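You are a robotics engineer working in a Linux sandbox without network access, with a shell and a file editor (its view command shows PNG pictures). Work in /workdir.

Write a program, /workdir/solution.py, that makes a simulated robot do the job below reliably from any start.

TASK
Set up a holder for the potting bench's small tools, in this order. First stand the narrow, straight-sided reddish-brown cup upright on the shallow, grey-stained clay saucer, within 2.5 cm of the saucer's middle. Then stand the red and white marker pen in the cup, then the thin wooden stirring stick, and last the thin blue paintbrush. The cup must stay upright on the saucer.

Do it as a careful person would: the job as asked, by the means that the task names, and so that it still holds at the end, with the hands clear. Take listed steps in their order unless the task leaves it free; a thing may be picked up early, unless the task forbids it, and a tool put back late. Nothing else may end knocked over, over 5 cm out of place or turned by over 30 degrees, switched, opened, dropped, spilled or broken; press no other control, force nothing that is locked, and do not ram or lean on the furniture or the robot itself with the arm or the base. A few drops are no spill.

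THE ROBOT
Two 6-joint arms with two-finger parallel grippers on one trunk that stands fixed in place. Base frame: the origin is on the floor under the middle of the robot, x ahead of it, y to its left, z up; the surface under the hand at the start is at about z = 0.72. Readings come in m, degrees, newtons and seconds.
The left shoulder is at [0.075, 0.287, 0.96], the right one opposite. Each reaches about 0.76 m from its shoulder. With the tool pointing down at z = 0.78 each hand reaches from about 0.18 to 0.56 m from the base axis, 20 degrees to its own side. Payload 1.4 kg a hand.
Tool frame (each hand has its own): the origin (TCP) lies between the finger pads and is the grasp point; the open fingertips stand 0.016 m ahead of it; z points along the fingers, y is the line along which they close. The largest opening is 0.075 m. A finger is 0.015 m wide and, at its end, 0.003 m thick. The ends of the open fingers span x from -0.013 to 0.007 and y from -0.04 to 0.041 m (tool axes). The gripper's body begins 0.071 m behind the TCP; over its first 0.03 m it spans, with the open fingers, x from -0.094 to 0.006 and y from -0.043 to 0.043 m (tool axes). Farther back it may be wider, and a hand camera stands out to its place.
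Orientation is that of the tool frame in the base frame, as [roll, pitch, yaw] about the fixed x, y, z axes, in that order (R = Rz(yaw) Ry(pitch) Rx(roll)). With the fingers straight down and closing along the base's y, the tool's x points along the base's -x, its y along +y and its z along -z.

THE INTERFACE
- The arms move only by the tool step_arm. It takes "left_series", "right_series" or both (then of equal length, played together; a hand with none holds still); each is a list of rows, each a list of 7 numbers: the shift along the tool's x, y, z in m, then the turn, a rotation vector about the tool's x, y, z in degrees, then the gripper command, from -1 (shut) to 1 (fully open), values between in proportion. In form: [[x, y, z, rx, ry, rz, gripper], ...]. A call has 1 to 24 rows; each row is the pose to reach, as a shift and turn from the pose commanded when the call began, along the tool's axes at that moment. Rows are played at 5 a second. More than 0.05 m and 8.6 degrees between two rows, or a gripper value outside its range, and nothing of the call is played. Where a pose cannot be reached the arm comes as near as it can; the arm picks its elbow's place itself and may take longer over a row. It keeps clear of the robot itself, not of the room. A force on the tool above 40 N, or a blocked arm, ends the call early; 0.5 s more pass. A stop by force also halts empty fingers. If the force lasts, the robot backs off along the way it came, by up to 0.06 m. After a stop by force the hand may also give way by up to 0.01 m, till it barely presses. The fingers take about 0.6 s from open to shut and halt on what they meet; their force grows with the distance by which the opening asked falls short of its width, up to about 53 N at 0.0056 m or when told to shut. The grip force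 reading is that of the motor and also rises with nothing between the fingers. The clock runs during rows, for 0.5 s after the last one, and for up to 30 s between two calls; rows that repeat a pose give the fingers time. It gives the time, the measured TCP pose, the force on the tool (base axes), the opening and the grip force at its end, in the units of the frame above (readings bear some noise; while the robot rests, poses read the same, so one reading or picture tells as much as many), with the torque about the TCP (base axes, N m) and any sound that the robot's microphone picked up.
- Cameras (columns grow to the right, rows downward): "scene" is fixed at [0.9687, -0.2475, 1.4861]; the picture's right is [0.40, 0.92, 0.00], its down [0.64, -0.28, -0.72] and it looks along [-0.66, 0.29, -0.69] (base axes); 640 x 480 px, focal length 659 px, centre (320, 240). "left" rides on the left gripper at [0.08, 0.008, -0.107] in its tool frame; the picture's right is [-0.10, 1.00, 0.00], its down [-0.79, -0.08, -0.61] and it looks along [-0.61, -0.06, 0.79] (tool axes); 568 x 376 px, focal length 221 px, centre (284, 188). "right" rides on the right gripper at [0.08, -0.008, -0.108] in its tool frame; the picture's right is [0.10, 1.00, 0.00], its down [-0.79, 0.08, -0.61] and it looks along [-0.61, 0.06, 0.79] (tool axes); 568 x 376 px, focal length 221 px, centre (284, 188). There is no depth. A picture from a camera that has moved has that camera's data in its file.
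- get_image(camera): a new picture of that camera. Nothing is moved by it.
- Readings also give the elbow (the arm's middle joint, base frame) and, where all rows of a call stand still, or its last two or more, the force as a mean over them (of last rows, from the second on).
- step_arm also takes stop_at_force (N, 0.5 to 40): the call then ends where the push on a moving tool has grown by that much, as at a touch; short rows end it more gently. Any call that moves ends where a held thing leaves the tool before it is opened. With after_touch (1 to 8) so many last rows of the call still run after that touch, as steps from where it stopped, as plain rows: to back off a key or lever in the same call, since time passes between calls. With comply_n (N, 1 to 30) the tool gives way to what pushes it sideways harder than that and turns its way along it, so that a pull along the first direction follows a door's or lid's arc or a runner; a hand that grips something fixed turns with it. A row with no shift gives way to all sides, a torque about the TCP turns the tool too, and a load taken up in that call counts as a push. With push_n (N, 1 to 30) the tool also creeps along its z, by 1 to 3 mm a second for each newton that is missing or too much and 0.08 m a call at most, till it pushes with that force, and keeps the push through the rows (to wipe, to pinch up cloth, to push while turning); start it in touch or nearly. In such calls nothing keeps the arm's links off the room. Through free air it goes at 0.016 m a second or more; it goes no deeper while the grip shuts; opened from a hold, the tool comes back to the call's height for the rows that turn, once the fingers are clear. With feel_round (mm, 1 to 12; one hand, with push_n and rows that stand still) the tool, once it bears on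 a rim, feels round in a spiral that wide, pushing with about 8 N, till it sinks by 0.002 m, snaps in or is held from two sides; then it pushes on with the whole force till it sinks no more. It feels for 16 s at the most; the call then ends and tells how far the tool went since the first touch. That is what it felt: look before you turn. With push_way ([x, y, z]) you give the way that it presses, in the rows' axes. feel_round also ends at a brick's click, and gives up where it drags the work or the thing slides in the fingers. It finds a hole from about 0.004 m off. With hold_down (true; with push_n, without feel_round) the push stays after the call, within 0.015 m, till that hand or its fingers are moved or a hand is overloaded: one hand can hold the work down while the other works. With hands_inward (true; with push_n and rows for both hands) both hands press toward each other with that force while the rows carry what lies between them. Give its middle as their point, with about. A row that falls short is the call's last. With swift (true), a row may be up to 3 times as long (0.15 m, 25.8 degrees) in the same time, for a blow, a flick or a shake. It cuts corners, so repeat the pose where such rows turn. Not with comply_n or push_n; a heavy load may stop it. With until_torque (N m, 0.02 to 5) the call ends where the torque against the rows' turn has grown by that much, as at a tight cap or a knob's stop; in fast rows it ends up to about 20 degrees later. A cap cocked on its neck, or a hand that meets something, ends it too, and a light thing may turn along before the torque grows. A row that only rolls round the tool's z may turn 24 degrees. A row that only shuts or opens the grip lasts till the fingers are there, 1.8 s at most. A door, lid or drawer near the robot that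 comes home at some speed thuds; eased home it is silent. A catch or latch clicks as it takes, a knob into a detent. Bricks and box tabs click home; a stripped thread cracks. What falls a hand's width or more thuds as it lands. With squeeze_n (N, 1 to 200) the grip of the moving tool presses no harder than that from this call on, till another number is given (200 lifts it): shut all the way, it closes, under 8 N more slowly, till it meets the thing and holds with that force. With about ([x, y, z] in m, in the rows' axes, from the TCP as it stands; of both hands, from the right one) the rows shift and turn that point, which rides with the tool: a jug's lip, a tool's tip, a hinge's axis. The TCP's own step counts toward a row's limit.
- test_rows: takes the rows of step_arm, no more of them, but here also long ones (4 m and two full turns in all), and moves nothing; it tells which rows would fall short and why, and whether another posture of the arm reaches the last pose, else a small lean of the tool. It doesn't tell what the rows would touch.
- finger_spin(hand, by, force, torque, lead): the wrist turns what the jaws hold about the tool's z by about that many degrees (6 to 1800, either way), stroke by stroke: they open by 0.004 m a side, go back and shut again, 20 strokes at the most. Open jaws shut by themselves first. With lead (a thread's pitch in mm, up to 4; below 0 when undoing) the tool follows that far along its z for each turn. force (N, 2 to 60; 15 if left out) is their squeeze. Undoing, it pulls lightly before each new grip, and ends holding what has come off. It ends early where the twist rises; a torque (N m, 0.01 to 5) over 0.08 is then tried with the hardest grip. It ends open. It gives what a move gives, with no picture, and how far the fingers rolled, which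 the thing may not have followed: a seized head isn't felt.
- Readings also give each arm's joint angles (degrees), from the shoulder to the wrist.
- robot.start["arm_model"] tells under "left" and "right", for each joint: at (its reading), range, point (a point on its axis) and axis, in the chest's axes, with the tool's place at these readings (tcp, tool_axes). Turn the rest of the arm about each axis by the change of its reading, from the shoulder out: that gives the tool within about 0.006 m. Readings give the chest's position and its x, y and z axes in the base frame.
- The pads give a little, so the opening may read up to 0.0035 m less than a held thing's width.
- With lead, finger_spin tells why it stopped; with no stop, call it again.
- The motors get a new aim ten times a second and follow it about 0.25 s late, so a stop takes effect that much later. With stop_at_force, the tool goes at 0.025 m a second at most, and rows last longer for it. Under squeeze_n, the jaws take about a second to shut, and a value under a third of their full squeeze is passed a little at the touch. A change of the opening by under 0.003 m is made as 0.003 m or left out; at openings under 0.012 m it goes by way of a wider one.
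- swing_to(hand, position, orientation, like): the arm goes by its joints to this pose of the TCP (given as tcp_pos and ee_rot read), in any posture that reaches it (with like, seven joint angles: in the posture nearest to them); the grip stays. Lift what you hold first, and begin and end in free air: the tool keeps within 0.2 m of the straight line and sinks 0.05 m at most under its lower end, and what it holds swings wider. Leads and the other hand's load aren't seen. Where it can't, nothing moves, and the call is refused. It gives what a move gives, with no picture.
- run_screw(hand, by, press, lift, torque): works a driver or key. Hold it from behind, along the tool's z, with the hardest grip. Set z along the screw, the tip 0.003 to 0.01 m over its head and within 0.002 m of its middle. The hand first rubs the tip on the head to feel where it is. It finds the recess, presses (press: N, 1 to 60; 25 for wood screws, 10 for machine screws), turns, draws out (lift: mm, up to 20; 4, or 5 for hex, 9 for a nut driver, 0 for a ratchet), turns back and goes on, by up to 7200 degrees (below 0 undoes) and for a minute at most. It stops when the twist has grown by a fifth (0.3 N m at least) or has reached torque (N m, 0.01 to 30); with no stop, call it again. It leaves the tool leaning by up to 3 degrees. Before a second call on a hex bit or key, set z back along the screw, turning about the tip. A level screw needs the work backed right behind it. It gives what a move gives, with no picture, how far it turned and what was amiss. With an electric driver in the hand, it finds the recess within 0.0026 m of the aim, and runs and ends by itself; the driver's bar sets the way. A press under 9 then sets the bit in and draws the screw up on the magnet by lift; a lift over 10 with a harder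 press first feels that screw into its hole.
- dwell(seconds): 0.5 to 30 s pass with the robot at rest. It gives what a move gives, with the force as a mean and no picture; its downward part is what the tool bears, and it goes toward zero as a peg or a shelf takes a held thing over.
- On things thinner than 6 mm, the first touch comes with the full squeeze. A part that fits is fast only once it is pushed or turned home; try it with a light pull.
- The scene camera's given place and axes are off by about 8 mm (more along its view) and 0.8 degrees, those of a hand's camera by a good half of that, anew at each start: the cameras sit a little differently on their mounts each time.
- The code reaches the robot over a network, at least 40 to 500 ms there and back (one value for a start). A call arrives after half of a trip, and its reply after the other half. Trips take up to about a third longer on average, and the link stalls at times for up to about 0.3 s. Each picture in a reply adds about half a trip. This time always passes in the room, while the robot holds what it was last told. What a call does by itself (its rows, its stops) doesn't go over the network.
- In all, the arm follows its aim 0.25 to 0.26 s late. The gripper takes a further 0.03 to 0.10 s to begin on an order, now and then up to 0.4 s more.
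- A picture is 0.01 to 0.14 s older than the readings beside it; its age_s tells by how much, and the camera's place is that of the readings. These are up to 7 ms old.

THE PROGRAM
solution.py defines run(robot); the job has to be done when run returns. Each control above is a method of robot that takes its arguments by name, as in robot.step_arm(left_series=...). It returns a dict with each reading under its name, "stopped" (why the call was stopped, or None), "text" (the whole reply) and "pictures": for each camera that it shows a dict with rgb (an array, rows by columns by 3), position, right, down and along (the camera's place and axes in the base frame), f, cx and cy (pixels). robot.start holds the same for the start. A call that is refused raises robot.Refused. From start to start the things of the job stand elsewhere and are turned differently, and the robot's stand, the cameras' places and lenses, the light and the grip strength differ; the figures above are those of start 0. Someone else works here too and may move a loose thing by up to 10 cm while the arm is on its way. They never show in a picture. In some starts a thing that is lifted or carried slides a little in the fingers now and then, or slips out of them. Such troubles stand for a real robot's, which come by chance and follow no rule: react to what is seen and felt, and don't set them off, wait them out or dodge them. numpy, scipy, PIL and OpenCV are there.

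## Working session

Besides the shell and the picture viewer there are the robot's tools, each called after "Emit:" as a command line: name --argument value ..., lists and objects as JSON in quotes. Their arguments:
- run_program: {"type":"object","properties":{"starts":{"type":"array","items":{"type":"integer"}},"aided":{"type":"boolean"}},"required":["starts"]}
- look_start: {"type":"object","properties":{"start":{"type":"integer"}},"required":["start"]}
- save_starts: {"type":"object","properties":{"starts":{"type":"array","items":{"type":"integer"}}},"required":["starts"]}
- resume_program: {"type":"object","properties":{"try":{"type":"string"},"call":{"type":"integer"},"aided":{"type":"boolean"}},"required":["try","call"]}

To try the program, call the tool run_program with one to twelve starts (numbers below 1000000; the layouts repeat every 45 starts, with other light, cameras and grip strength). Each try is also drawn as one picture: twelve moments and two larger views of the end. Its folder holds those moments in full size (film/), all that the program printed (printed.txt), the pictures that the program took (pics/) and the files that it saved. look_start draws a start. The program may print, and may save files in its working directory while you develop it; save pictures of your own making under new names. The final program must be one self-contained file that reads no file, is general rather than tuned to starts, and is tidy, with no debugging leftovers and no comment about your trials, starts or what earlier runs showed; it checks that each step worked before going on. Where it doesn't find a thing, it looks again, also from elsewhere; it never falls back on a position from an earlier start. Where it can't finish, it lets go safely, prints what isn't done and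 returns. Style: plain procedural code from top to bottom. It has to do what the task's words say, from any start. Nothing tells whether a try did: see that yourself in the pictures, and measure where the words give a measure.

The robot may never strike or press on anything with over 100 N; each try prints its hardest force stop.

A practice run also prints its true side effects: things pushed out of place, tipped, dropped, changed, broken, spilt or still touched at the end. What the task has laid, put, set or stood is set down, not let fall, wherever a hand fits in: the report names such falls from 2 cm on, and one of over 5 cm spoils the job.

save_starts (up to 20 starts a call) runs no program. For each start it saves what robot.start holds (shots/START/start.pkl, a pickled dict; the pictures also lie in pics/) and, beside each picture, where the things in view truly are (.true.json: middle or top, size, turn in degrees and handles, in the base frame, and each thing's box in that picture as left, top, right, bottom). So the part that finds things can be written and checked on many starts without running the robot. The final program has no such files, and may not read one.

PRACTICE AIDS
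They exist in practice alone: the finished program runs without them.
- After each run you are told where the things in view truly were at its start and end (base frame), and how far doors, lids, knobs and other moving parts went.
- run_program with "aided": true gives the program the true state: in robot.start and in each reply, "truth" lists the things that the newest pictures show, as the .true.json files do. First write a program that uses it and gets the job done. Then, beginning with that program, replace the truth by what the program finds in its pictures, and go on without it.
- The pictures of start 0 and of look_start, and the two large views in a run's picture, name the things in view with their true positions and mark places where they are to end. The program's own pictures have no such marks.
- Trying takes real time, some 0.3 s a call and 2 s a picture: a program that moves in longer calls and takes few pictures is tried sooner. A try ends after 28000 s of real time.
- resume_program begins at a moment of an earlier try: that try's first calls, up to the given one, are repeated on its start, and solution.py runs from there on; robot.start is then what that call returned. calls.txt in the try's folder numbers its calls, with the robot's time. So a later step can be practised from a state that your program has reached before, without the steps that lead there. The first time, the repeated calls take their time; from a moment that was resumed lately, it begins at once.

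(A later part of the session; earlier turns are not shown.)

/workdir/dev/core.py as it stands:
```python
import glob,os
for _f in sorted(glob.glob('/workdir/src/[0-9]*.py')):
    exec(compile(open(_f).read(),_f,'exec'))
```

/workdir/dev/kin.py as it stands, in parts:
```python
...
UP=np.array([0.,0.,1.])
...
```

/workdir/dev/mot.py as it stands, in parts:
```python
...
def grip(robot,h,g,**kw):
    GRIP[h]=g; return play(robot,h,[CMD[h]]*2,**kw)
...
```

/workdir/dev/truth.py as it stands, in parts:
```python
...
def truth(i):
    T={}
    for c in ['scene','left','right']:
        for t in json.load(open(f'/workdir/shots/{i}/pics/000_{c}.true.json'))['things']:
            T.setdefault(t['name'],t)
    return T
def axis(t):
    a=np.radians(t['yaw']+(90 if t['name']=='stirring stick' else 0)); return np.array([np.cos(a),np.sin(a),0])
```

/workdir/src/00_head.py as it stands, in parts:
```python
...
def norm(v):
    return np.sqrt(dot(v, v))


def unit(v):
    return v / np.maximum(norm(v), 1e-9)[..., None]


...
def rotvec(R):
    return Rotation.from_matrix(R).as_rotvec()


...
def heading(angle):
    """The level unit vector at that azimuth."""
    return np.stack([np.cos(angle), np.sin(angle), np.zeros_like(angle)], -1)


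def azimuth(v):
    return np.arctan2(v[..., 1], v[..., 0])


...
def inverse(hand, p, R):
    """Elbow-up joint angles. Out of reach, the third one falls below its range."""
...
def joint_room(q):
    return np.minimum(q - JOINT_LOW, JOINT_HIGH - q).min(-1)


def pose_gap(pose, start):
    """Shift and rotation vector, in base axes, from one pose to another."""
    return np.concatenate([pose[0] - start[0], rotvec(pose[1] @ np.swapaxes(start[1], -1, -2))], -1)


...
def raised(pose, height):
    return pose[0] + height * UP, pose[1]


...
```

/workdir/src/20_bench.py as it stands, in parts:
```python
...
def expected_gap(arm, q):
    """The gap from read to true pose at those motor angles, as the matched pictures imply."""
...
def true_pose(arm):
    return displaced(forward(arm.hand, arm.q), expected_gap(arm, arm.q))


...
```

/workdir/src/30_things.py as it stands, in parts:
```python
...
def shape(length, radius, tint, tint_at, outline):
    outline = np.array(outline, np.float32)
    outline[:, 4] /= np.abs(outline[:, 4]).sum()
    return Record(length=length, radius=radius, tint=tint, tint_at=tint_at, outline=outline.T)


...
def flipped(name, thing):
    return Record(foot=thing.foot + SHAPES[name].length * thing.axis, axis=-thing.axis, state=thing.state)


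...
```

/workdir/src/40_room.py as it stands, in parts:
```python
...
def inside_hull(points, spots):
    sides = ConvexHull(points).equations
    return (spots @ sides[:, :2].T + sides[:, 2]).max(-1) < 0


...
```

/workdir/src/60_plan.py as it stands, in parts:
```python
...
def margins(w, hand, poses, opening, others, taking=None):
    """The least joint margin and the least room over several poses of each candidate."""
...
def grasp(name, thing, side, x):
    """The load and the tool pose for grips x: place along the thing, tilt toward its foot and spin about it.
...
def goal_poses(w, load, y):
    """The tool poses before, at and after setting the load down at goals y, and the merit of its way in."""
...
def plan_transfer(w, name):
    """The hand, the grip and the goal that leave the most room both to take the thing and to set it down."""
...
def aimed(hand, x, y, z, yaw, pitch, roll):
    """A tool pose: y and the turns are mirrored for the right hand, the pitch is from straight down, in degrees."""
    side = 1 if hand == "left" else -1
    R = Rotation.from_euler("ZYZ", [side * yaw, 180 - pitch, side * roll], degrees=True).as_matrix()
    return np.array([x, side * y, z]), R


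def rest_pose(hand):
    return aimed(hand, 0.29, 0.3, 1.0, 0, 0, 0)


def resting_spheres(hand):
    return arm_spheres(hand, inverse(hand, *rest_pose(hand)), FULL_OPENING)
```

```bash
cd /workdir && cat > dev/t_plan.py <<'EOF'
import sys; sys.path.insert(0,'/workdir/dev')
from core import *
import core, truth as TR, time
np.set_printoptions(suppress=True,linewidth=200,precision=2)
NM={'cup':'stick cup','saucer':'clay saucer','marker':'marker pen','stick':'stirring stick','brush':'art brush'}
def world(i):
    T=TR.truth(i); w=Record(things={},arms={})
    for n in NM:
        t=T[NM[n]]; c=np.array(t['centre'])
        if n in RODS:
            a=TR.axis(t)*(-1 if n=='marker' else 1); c[2]=BENCH+SHAPES[n].radius; w.things[n]=Record(foot=c-a*SHAPES[n].length/2,axis=a,state='lying')
        else: w.things[n]=Record(foot=np.r_[c[:2],BENCH],axis=UP,state='standing')
    col=VOXELS[:,:,0,:2]; lev=np.zeros(col.shape[:2])
    for k,t in T.items():
        if k in NM.values() or 'size' not in t or t['foot_top_z'][0]<0.7: continue
        d=col-t['centre'][:2]; a=heading(np.array(t['yaw']*DEG))[:2]
        ins=(abs(d@a)<t['size'][0]/2+0.006)&(abs(d@[-a[1],a[0]])<t['size'][1]/2+0.006)
        lev[ins]=np.maximum(lev[ins],(t['foot_top_z'][1]+0.015-BENCH)/VOXEL)
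    zone=[HOME_ZONE]
    for name,thing in w.things.items():
        ends = thing.foot + np.outer([0, SHAPES[name].length], thing.axis)
        zone += [(end + 0.15 * heading(np.arange(12) * 30 * DEG))[:, :2] for end in ends]
    lev[~inside_hull(np.concatenate(zone),col)]=99
    solid = np.arange(VOXELS.shape[2]) < lev[..., None]
    x, y, z = np.moveaxis(VOXELS, -1, 0)
    solid |= (np.abs(y) < BEAM_SIDE) & ((x < BEAM_FRONT) & (z < BEAM_TOP) | (x < 0.05) & (np.abs(y) < 0.06))
    w.distances = ndimage.distance_transform_edt(~solid) * VOXEL - VOXEL / 2
    return w
if __name__=='__main__':
  for i in range(int(sys.argv[1]),int(sys.argv[2])):
    w=world(i)
    for n in ORDER:
        t=time.time()
        try: p=plan_transfer(w,n)
        except Trouble as e: print(i,n,'FAIL',e); continue
        src=flipped(n,w.things[n]) if p.flip else w.things[n]
        load,pose=grasp(n,src,p.side,p.grip); poses,val=goal_poses(w,load,p.goal); o=resting_spheres(OTHER[p.hand])
        m=np.r_[margins(w,p.hand,[(a[None],b[None]) for a,b in (pose,raised(pose,HOVER[n]))],OPENING[n],o,n),margins(w,p.hand,[(a[None],b[None]) for a,b in poses],OPENING[n],o,n)][:,0]
        ax=poses[1][1]@load.axis
        print(i,f'{n:6s} {p.hand[0]} {p.side:2d} {int(p.flip)} v{p.value:.2f} line{val:.2f} s{p.grip[0]*1000:.0f} tilt{p.grip[1]/DEG:.0f} spin{p.grip[2]/DEG:.0f}',m,(inverse(p.hand,*pose)/DEG).round().astype(int),(inverse(p.hand,*poses[1])/DEG).round().astype(int),(p.goal[1:]*1000).round().astype(int),'%.1fs'%(time.time()-t),flush=True)
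        if n=='cup': w.things[n]=Record(foot=w.things['saucer'].foot+SAUCER_FLOOR*UP,axis=UP,state='standing')
        else:
            d=unit(ax*[1,1,0]); off=CUP_BORE-SHAPES[n].radius; c=w.things['cup']
            w.things[n]=Record(foot=c.foot+CUP_FLOOR*UP-d*off,axis=unit(0.075*UP+2*off*d),state='in cup')
EOF
export OMP_NUM_THREADS=1; (python3 dev/t_plan.py 0 4 > tmp/o1.txt 2>&1 &  python3 dev/t_plan.py 4 8 > tmp/o2.txt 2>&1; wait); cat tmp/o1.txt tmp/o2.txt
```

```text
0 cup    r  1 0 v-0.03 line0.00 s60 tilt45 spin-61 [2.33 1.97 3.04 2.94] [ 22  55  75  43 -45  80] [34 57 75  3  9 -9] [0 0 0 0] 1.9s
0 marker r  1 0 v0.05 line0.10 s120 tilt7 spin-1 [1.88 2.87 2.7  2.11] [ 41  61  71  53  -5 -40] [ 44  49 101 -45 -36  15] [-5  4  3 -3] 4.7s
0 stick  l -1 1 v-1.19 line-1.02 s168 tilt24 spin3 [3.86 2.61 1.01 3.04] [ -6  51  89  22 -17  36] [-45  58  69  41  66  97] [14  9  8 14] 3.0s
0 brush  l  1 0 v-0.96 line-0.94 s185 tilt8 spin-0 [2.57 2.43 2.6  2.76] [-38  52  90  42  -7 -63] [-15  31 119 -49 -35   8] [10 14 10 11] 3.0s
1 cup    l  1 0 v-0.00 line0.00 s60 tilt53 spin1 [3.62 3.85 4.33 4.13] [-12  50  84   9   7 -10] [-46  44  95   4   0   0] [0 0 0 0] 2.4s
1 marker r -1 1 v-0.65 line0.07 s107 tilt13 spin-5 [1.13 0.62 1.01 1.31] [17 72 47 48 -1 25] [ 55  50 102  28 -67 -89] [-6  5  5 -3] 2.8s
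1 stick  l  1 0 v-0.60 line-0.59 s163 tilt6 spin-0 [3.03 2.63 2.32 4.3 ] [-19  45 104  34  -6 -63] [-41  30 126 -52 -19   0] [-14  -9  -5 -14] 5.4s
1 brush  r  1 0 v-1.28 line-0.94 s135 tilt20 spin-1 [1.55 1.02 0.99 2.16] [ 16  60  77  40 -20 -95] [ 28  16 149 -55  13  -3] [ 8 15  8 13] 2.4s
2 cup    r  1 0 v-0.01 line0.00 s60 tilt46 spin-46 [2.75 2.87 2.59 3.14] [ 24  50  85  27 -41  63] [28 60 69  8  0  0] [0 0 0 0] 1.6s
2 marker r  1 1 v0.07 line0.10 s117 tilt18 spin-0 [1.95 2.4  3.8  3.73] [ 45  36 128  16 -18 -89] [ 32  47  92 -23 -22  16] [-5  3  3 -2] 4.6s
2 stick  l -1 1 v-1.39 line-1.07 s135 tilt33 spin3 [3.28 1.91 0.67 2.55] [-10  59  77  18 -20  29] [-45  74  42  40  58 108] [15  9  4 15] 2.9s
2 brush  l  1 0 v-0.98 line-0.94 s177 tilt8 spin0 [1.95 2.66 2.51 2.33] [-61  60  73  52   6  51] [-29  42 103 -46  -8   0] [-10 -14  -8 -13] 2.6s
3 cup    l  1 0 v-0.02 line0.00 s60 tilt43 spin-28 [2.21 2.44 4.17 2.72] [-28  64  62   6   0   0] [-19  38 112 -14  19 -19] [0 0 0 0] 1.6s
3 marker r  1 1 v-0.03 line0.08 s124 tilt-1 spin1 [1.59 1.97 2.28 1.71] [25 69 53 57  0 40] [ 46  61  81 -44  -5   5] [-7 -2  5  2] 3.8s
3 stick FAIL no grip on the stick is within reach and clear of other things
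3 brush  l  1 0 v-0.83 line-0.81 s147 tilt19 spin0 [2.52 2.55 2.63 4.81] [ -1  50  99  42 -15 -54] [-26  25 127 -37  36 -17] [  4 -16   4 -14] 2.5s
4 cup    r  1 0 v-0.03 line0.00 s60 tilt42 spin17 [2.09 2.29 3.69 2.57] [17 66 61  6  0  0] [37 53 84 -5  0  0] [0 0 0 0] 1.5s
4 marker r  1 1 v0.04 line0.10 s110 tilt13 spin0 [1.83 1.89 3.01 2.21] [ 56  42 113  26 -13 -91] [ 44  47 104 -41 -32  17] [-4  4  3 -3] 5.5s
4 stick  l -1 1 v-1.15 line-1.08 s154 tilt30 spin-1 [4.36 2.38 1.48 3.68] [ -7  49  96  10 -17  35] [-45  53  77  37  59  93] [16  3  8 13] 3.0s
4 brush  l  1 0 v-0.95 line-0.94 s185 tilt12 spin0 [2.75 3.06 2.76 2.94] [-12  37 122  24 -12 -77] [-16  27 122 -44 -33  10] [13 11 11 10] 2.5s
5 cup    r  1 0 v-0.06 line0.00 s60 tilt40 spin28 [1.77 1.95 4.48 2.22] [28 69 56  5  0  0] [ 39  42 108 -19  14 -12] [0 0 0 0] 2.4s
5 marker r  1 0 v0.09 line0.10 s124 tilt10 spin-0 [2.86 3.08 2.68 2.94] [ 36  45 104  37  -8 -53] [ 50  35 121 -46 -29  13] [-6  0  4  0] 5.4s
5 stick  l  1 0 v-0.65 line-0.59 s138 tilt8 spin0 [1.89 2.18 1.82 2.64] [-9 58 77 52 -1 -9] [-15  27 139 -59 -45   6] [-6 16  4 14] 3.7s
5 brush  r -1 0 v-1.13 line-0.97 s135 tilt31 spin-3 [2.05 2.2  1.47 1.65] [ 39  25 144 -13  21 -34] [22 54 76 43 57 95] [  3 -17  -1 -15] 2.2s
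6 cup    r  1 0 v-0.01 line0.00 s60 tilt52 spin-55 [3.02 2.9  3.08 3.6 ] [ 20  45  91  32 -37  71] [42 54 76 11 -1  2] [0 0 0 0] 2.2s
6 marker r  1 1 v0.08 line0.10 s120 tilt21 spin-0 [2.51 2.39 3.01 3.23] [ 56  52  96  36 -21 -80] [ 39  39 113 -42   5   6] [-3  5  2 -3] 5.3s
6 stick  l -1 1 v-1.03 line-0.89 s158 tilt30 spin4 [4.13 2.18 1.56 3.35] [-10  45 104   8 -20  30] [-47  47  86  40  58  94] [16  1 14  6] 3.2s
6 brush  r  1 0 v-0.97 line-0.94 s158 tilt18 spin-1 [2.79 1.79 3.25 4.  ] [ 21  34 133  19  17  72] [ 49  32 113 -34 -24   9] [-15  -8 -13  -7] 2.7s
7 cup    r  1 0 v-0.00 line0.00 s60 tilt49 spin-35 [3.12 3.35 4.7  3.63] [  7  54  77  17 -26  35] [ 25  43 100  -3   4  -5] [0 0 0 0] 1.7s
7 marker FAIL no grip on the marker is within reach and clear of other things
7 stick  l -1 1 v-0.44 line-0.05 s129 tilt18 spin1 [2.32 3.11 0.79 0.88] [-19  64  63  37  -9  25] [-54  71  48  45  57 102] [-13  -5  -2  11] 3.2s
7 brush  l  1 0 v-0.58 line-0.47 s145 tilt4 spin-3 [2.21 1.53 2.16 2.71] [-30  60  72  48  -4 -57] [-28  46 107 -54 -42   8] [-11   9 -11   5] 2.2s
```

```bash
cd /workdir && cat > dev/hook.py <<'EOF'


# ================================================================ development hooks
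import pickle as _pickle, time as _time, traceback as _traceback
np.set_printoptions(suppress=True, linewidth=200, precision=1)
_NM = {'cup': 'stick cup', 'saucer': 'clay saucer', 'marker': 'marker pen', 'stick': 'stirring stick', 'brush': 'art brush'}
_D = Record(log=[], truth={}, n=0, fits=[], w=None, t=0.0, save=True)


class _Proxy:
    def __init__(self, robot):
        self.robot, self.Refused = robot, robot.Refused
        self.start = robot.start
        _D.log.append(('start', {}, _pack(robot.start)))
        self._truth(robot.start)

    def _truth(self, r):
        t = r.get('truth')
        if isinstance(t, dict): t = t.get('things')
        for x in t or []: _D.truth[x['name']] = x

    def __getattr__(self, k):
        def call(**kw):
            r = getattr(self.robot, k)(**kw)
            _D.n += 1; _D.t = r.get('time', _D.t)
            if _D.save: _D.log.append((k, kw, _pack(r)))
            self._truth(r)
            if r.get('stopped'): print('   STOPPED', _D.n, r['stopped'])
            return r
        return call


def _pack(r):
    r = {k: v for k, v in r.items() if k not in ('arm_model',)}
    r['pictures'] = {c: dict(p, rgb=cv2.imencode('.png', p['rgb'])[1]) for c, p in (r.get('pictures') or {}).items()}
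    return r


def _wrap(name, after):
    f = globals()[name]
    def g(*a, **k):
        t = _time.time(); r = f(*a, **k); after(r, _time.time() - t, *a, **k); return r
    globals()[name] = g


def _on_fit(r, dt, name, state, views, *a, **k):
    c = r.foot + r.axis * SHAPES[name].length / 2
    t = _D.truth.get(_NM[name]); e = ''
    if t: e = f" err{(c - t['centre']) * 1000} tilt {np.degrees(np.arccos(abs(r.axis[2]))):.0f}/{t.get('tilt')}"
    print(f"   [{_D.n}] fit {name} {state} q{r.quality:.2f} tot{r.total:.2f} c{c * 1000} az{azimuth(r.axis) / DEG:.0f} el{np.arcsin(r.axis[2]) / DEG:.0f}{e} {dt:.1f}s")
    _D.fits.append(dict(n=_D.n, name=name, state=state, foot=r.foot, axis=r.axis, q=r.quality, truth=t,
                        views=[dict(name=v.name, t=v.t, R=v.R, call=getattr(v, 'call', 0)) for v in views]))


def _on_view(r, dt, name, picture):
    r.call = _D.n


def _on_register(r, dt, w, arm, view):
    print(f"   [{view.call}] view {arm.hand} exact={view.exact} n={len(getattr(view, 'points', []))}",
          *((view.gap[:3] * 1000, view.gap[3:] / DEG, 'news', (view.gap - _D.guess)[:3] * 1000) if view.exact else ()))


_register = register
def register(w, arm, view):
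    _D.guess = expected_gap(arm, view.q); _register(w, arm, view)


def _on_move(r, dt, w, arm, pose, *a, **k):
    g = pose_gap(true_pose(arm), pose)
    print(f"   [{_D.n}] t={_D.t:.0f} at {arm.hand} {pose[0] * 1000} q{(arm.q / DEG).round().astype(int)} err{g[:3] * 1000} {norm(g[3:]) / DEG:.1f}deg F{np.array(w.reply[arm.hand + '_wrist_force'])} w{arm.width * 1000:.1f} {dt:.1f}s")


def _on_plan(p, dt, w, name):
    print(f"PLAN {name} {p.hand} side{p.side} flip{p.flip} v{p.value:.2f} s{p.grip[0] * 1000:.0f} tilt{p.grip[1] / DEG:.0f} spin{p.grip[2] / DEG:.0f} goal{p.goal[0] / DEG:.0f}{p.goal[1:] * 1000} {dt:.1f}s")


_wrap('fit', _on_fit); _wrap('make_view', _on_view); _wrap('register', _on_register)
_wrap('move_straight', _on_move); _wrap('travel', _on_move); _wrap('plan_transfer', _on_plan)
_wrap('plan_goal', lambda y, dt, *a: print(f"   goal {y[0] / DEG:.0f}{y[1:] * 1000} {dt:.1f}s"))
_wrap('set_grip', lambda r, dt, w, arm, o: print(f"   [{_D.n}] grip {arm.hand} {o * 1000:.0f} -> {arm.width * 1000:.1f} {w.reply[arm.hand + '_grasp_force']}N"))
_wrap('measure_load', lambda r, dt, w, arm, *a: print(f"   load moved {r * 1000:.1f} foot{arm.load.foot * 1000} axis{arm.load.axis * 100}"))
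_wrap('find_lens', lambda r, dt, arm, v: print(f"   lens {(r - arm.mount[0]) * 1000}"))
_wrap('true_up_scene_camera', lambda r, dt, w, s: print(f"   scene {(r.t - s.t) * 1000} {(rotvec(r.R @ s.R.T) / DEG).round(2).tolist()}"))
_wrap('start_work', lambda r, dt, *a: setattr(_D, 'w', r))
_run = run


def run(robot):
    t = _time.time()
    try:
        _run(_Proxy(robot))
    except Exception:
        print(_traceback.format_exc())
    print(f'END calls {_D.n} sim {_D.t:.0f}s real {_time.time() - t:.0f}s')
    if _D.save:
        _pickle.dump(dict(log=_D.log, fits=_D.fits, solid=np.packbits(_D.w.distances < 0)), open('log.pkl', 'wb'))
EOF
cat > dev/build.sh <<'EOF'
#!/bin/bash
cd /workdir; cat src/[0-9]*.py > solution.py
if [ "$1" != final ]; then cat dev/hook.py >> solution.py; fi
python3 -c "import ast;ast.parse(open('solution.py').read())" && wc -l solution.py
EOF
chmod +x dev/build.sh; dev/build.sh
python3 - <<'EOF'
import sys; sys.path.insert(0,'/workdir/dev')
from core import *
for h in HANDS:
    for p in SURVEY_POSES: 
        q=inverse(h,*aimed(h,*p)); print(h,p,(q/DEG).round(),joint_room(q)/DEG)
    print((inverse(h,*rest_pose(h))/DEG).round())
EOF
```

```text
1264 solution.py
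left (0.3, 0.22, 1.0, -15, 0, 0) [-18.   6.  94.  80.   0.  -3.] 7.777122563801744
left (0.4, 0.2, 0.97, -15, 35, 0) [-17.  -4. 115.  34.   1.  -1.] 53.88344017946531
left (0.38, 0.1, 0.96, -30, 15, 75) [-39.  13.  96.  56.   2.  66.] 31.606325925181388
left (0.38, 0.1, 0.96, -30, 15, -75) [-25.  12.  97.  56.  -1. -70.] 31.917906907626417
[  0.   1. 100.  80.   0.   0.]
right (0.3, 0.22, 1.0, -15, 0, 0) [18.  6. 94. 80. -0.  3.] 7.777122563801744
right (0.4, 0.2, 0.97, -15, 35, 0) [ 17.  -4. 115.  34.  -1.   1.] 53.88344017946531
right (0.38, 0.1, 0.96, -30, 15, 75) [ 39.  13.  96.  56.  -2. -66.] 31.606325925181388
right (0.38, 0.1, 0.96, -30, 15, -75) [25. 12. 97. 56.  1. 70.] 31.917906907626417
[  0.   1. 100.  80.   0.   0.]
```

Emit:
run_program --starts '[0]' --aided true

```text
start 0: the program ran to its end; ended at 514 s after 178 calls; force stops 0; side effects: none; picture: runs/006_start0/film.png
truly, at the start (base frame, m): stick cup middle [0.54, -0.199, 0.76], turned -60.0 degrees; clay saucer middle [0.546, 0.054, 0.73], turned 152.0 degrees; marker pen middle [0.396, -0.107, 0.729], turned -98.0 degrees; stirring stick middle [0.579, 0.17, 0.724], turned -135.0 degrees; art brush middle [0.264, -0.019, 0.725], turned 25.0 degrees; mixing beaker middle [0.318, -0.601, 0.775], turned -135.0 degrees; index card middle [0.233, -0.438, 0.721], turned -128.0 degrees; sponge middle [0.12, -0.544, 0.736]; ink pad middle [0.368, -0.353, 0.728], turned -135.0 degrees; desk fan vanes middle [0.634, -0.527, 0.985], turned to 0.0 degrees (shut 0.0, open 180.0); dial middle [0.513, -0.322, 0.768], turned to 0.0 degrees (shut 0.0, open 355.0); rubber stamp middle [0.421, -0.23, 0.759], turned -144.0 degrees; kitchen timer middle [0.513, -0.322,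 0.737], turned -135.0 degrees; desk fan middle [0.613, -0.563, 0.919], turned 149.0 degrees
truly, at the end (base frame, m): stick cup middle [0.539, 0.056, 0.765], turned 39.0 degrees; clay saucer middle [0.546, 0.054, 0.73], turned 152.0 degrees; marker pen middle [0.551, 0.049, 0.797], turned 142.0 degrees; stirring stick middle [0.544, 0.033, 0.81], turned 5.0 degrees; art brush middle [0.505, 0.057, 0.828], turned -166.0 degrees; ink pad middle [0.368, -0.353, 0.728], turned -135.0 degrees; rubber stamp middle [0.421, -0.23, 0.759], turned -144.0 degrees; index card middle [0.233, -0.438, 0.721], turned -128.0 degrees; dial middle [0.513, -0.322, 0.768], turned to 0.0 degrees (shut 0.0, open 355.0); kitchen timer middle [0.513, -0.322, 0.737], turned -135.0 degrees; mixing beaker middle [0.318, -0.601, 0.775], turned -135.0 degrees; desk fan vanes middle [0.634, -0.527, 0.985], turned to 0.0 degrees (shut 0.0, open 180.0)
truly, parts that move: desk fan vanes turns from 0 (shut) to 180 (open) degrees: 0 at the start, 0 to 0 on the way, 0 at the end; dial turns from 0 (shut) to 355 (open) degrees: 0 at the start, 0 to 0 on the way, 0 at the end; desk fan speed dial turns from 0 (shut) to 120 (open) degrees: 0 at the start, 0 to 0 on the way, 0 at the end; bench scale tare button slides from 0 (shut) to 2 (open) mm: -0 at the start, -0 to -0 on the way, -0 at the end; thermostat dial turns from 0 (shut) to 180 (open) degrees: 0 at the start, 0 to 0 on the way, 0 at the end; printer print key slides from 0 (shut) to 4 (open) mm: -0 at the start, -0 to -0 on the way, -0 at the end
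1 at left [525.   33.6 963. ] q[-38  24 101  -5  33  -9] err[-0.3  1.2  0.4] 0.4deg F[-2.   3.2  0.8] w8.4 7.4s
   [164] view right exact=True n=158 [  3.5  -2.5 -12.5] [-4.2 -0.7 -0.1] news [-0.   0.1  0. ]
   [165] view left exact=True n=148 [-1.6 -6.   4.3] [-0.2 -1.2 -0.4] news [1.6 1.9 0.5]
   [165] fit brush held q0.73 tot1.53 c[536.9  39.5 934.3] az-80 el82 err[ 1.9 -5.5 -4.7] tilt 8/87 0.2s
   load moved 4.8 foot[126.5  -0.3  64.8] axis[-92.5   0.  -38.1]
   [165] fit cup standing q0.32 tot0.38 c[541.9  50.3 765. ] az0 el90 err[ 2.9 -5.7  0. ] tilt 0/0 0.1s
   [165] fit cup standing q0.31 tot0.38 c[541.9  50.3 765. ] az0 el90 err[ 2.9 -5.7  0. ] tilt 0/0 0.3s
   [165] fit cup lying q0.23 tot0.23 c[607.1 171.1 750. ] az-120 el0 err[ 68.1 115.1 -15. ] tilt 90/0 0.5s
   [165] fit marker in cup q0.56 tot1.21 c[553.6  40.4 796.2] az-29 el79 err[ 1.6 -8.6 -0.8] tilt 11/81 0.1s
   [165] fit stick in cup q0.68 tot1.69 c[543.6  26.6 809.8] az121 el-62 err[-0.4 -6.4 -0.2] tilt 28/28 0.1s
   goal 84[-1.3 14.3 -4.   6. ] 0.5s
   [167] t=479 at left [520.4  39.8 967.4] q[-38  21 107 -12  32  -7] err[-0.8  0.2  0. ] 0.3deg F[ 1.1  0.1 -0.9] w8.4 8.3s
   [169] t=487 at left [523.8  50.4 872.4] q[-37  33 116 -33  31  -7] err[ 0.5 -1.2  3. ] 0.4deg F[-0.9  0.3  2.7] w8.4 11.7s
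   [170] grip left 30 -> 30.4 0.0N
   [171] t=493 at left [458.5  54.1 912.3] q[-42  18 127 -27  36 -10] err[ 2.2 -1.9  2.5] 0.8deg F[ 2.8 -1.8 -1.8] w30.4 5.1s
   [173] view right exact=True n=151 [  3.5  -2.5 -12.5] [-4.2 -0.7 -0.1] news [ 0.1  0.  -0. ]
   [173] fit cup standing q0.25 tot0.31 c[541.4  50.4 765. ] az0 el90 err[ 2.4 -5.6  0. ] tilt 0/0 0.1s
   [173] fit cup standing q0.25 tot0.31 c[541.3  50.5 765. ] az0 el90 err[ 2.3 -5.5  0. ] tilt 0/0 0.2s
   [173] fit cup lying q0.21 tot0.24 c[587.3 168.3 750. ] az-53 el0 err[ 48.3 112.3 -15. ] tilt 90/0 0.3s
   [173] fit marker in cup q0.61 tot1.03 c[553.4  39.9 796.3] az-27 el79 err[ 2.4 -9.1 -0.7] tilt 11/81 0.1s
   [173] fit stick in cup q0.66 tot1.30 c[543.5  26.4 809.9] az-58 el62 err[-0.5 -6.6 -0.1] tilt 28/28 0.1s
   [173] fit brush in cup q0.76 tot1.16 c[506.8  51.4 829.5] az-167 el62 err[ 1.8 -5.6  1.5] tilt 28/116 0.1s
   [174] t=501 at right [ 290. -300. 1000.] q[ -1  -1 100  79   3   2] err[ 0.1 -0.1  1.1] 0.5deg F[3.5 0.3 1.4] w74.9 5.6s
   [177] t=512 at left [ 290.  300. 1000.] q[ 1  1 99 82 -1  0] err[ 0.2 -0.4  0.7] 0.4deg F[-0.7 -1.1 -2.1] w30.4 11.8s
   [178] grip left 75 -> 74.9 0.1N
END calls 178 sim 514s real 719s
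```

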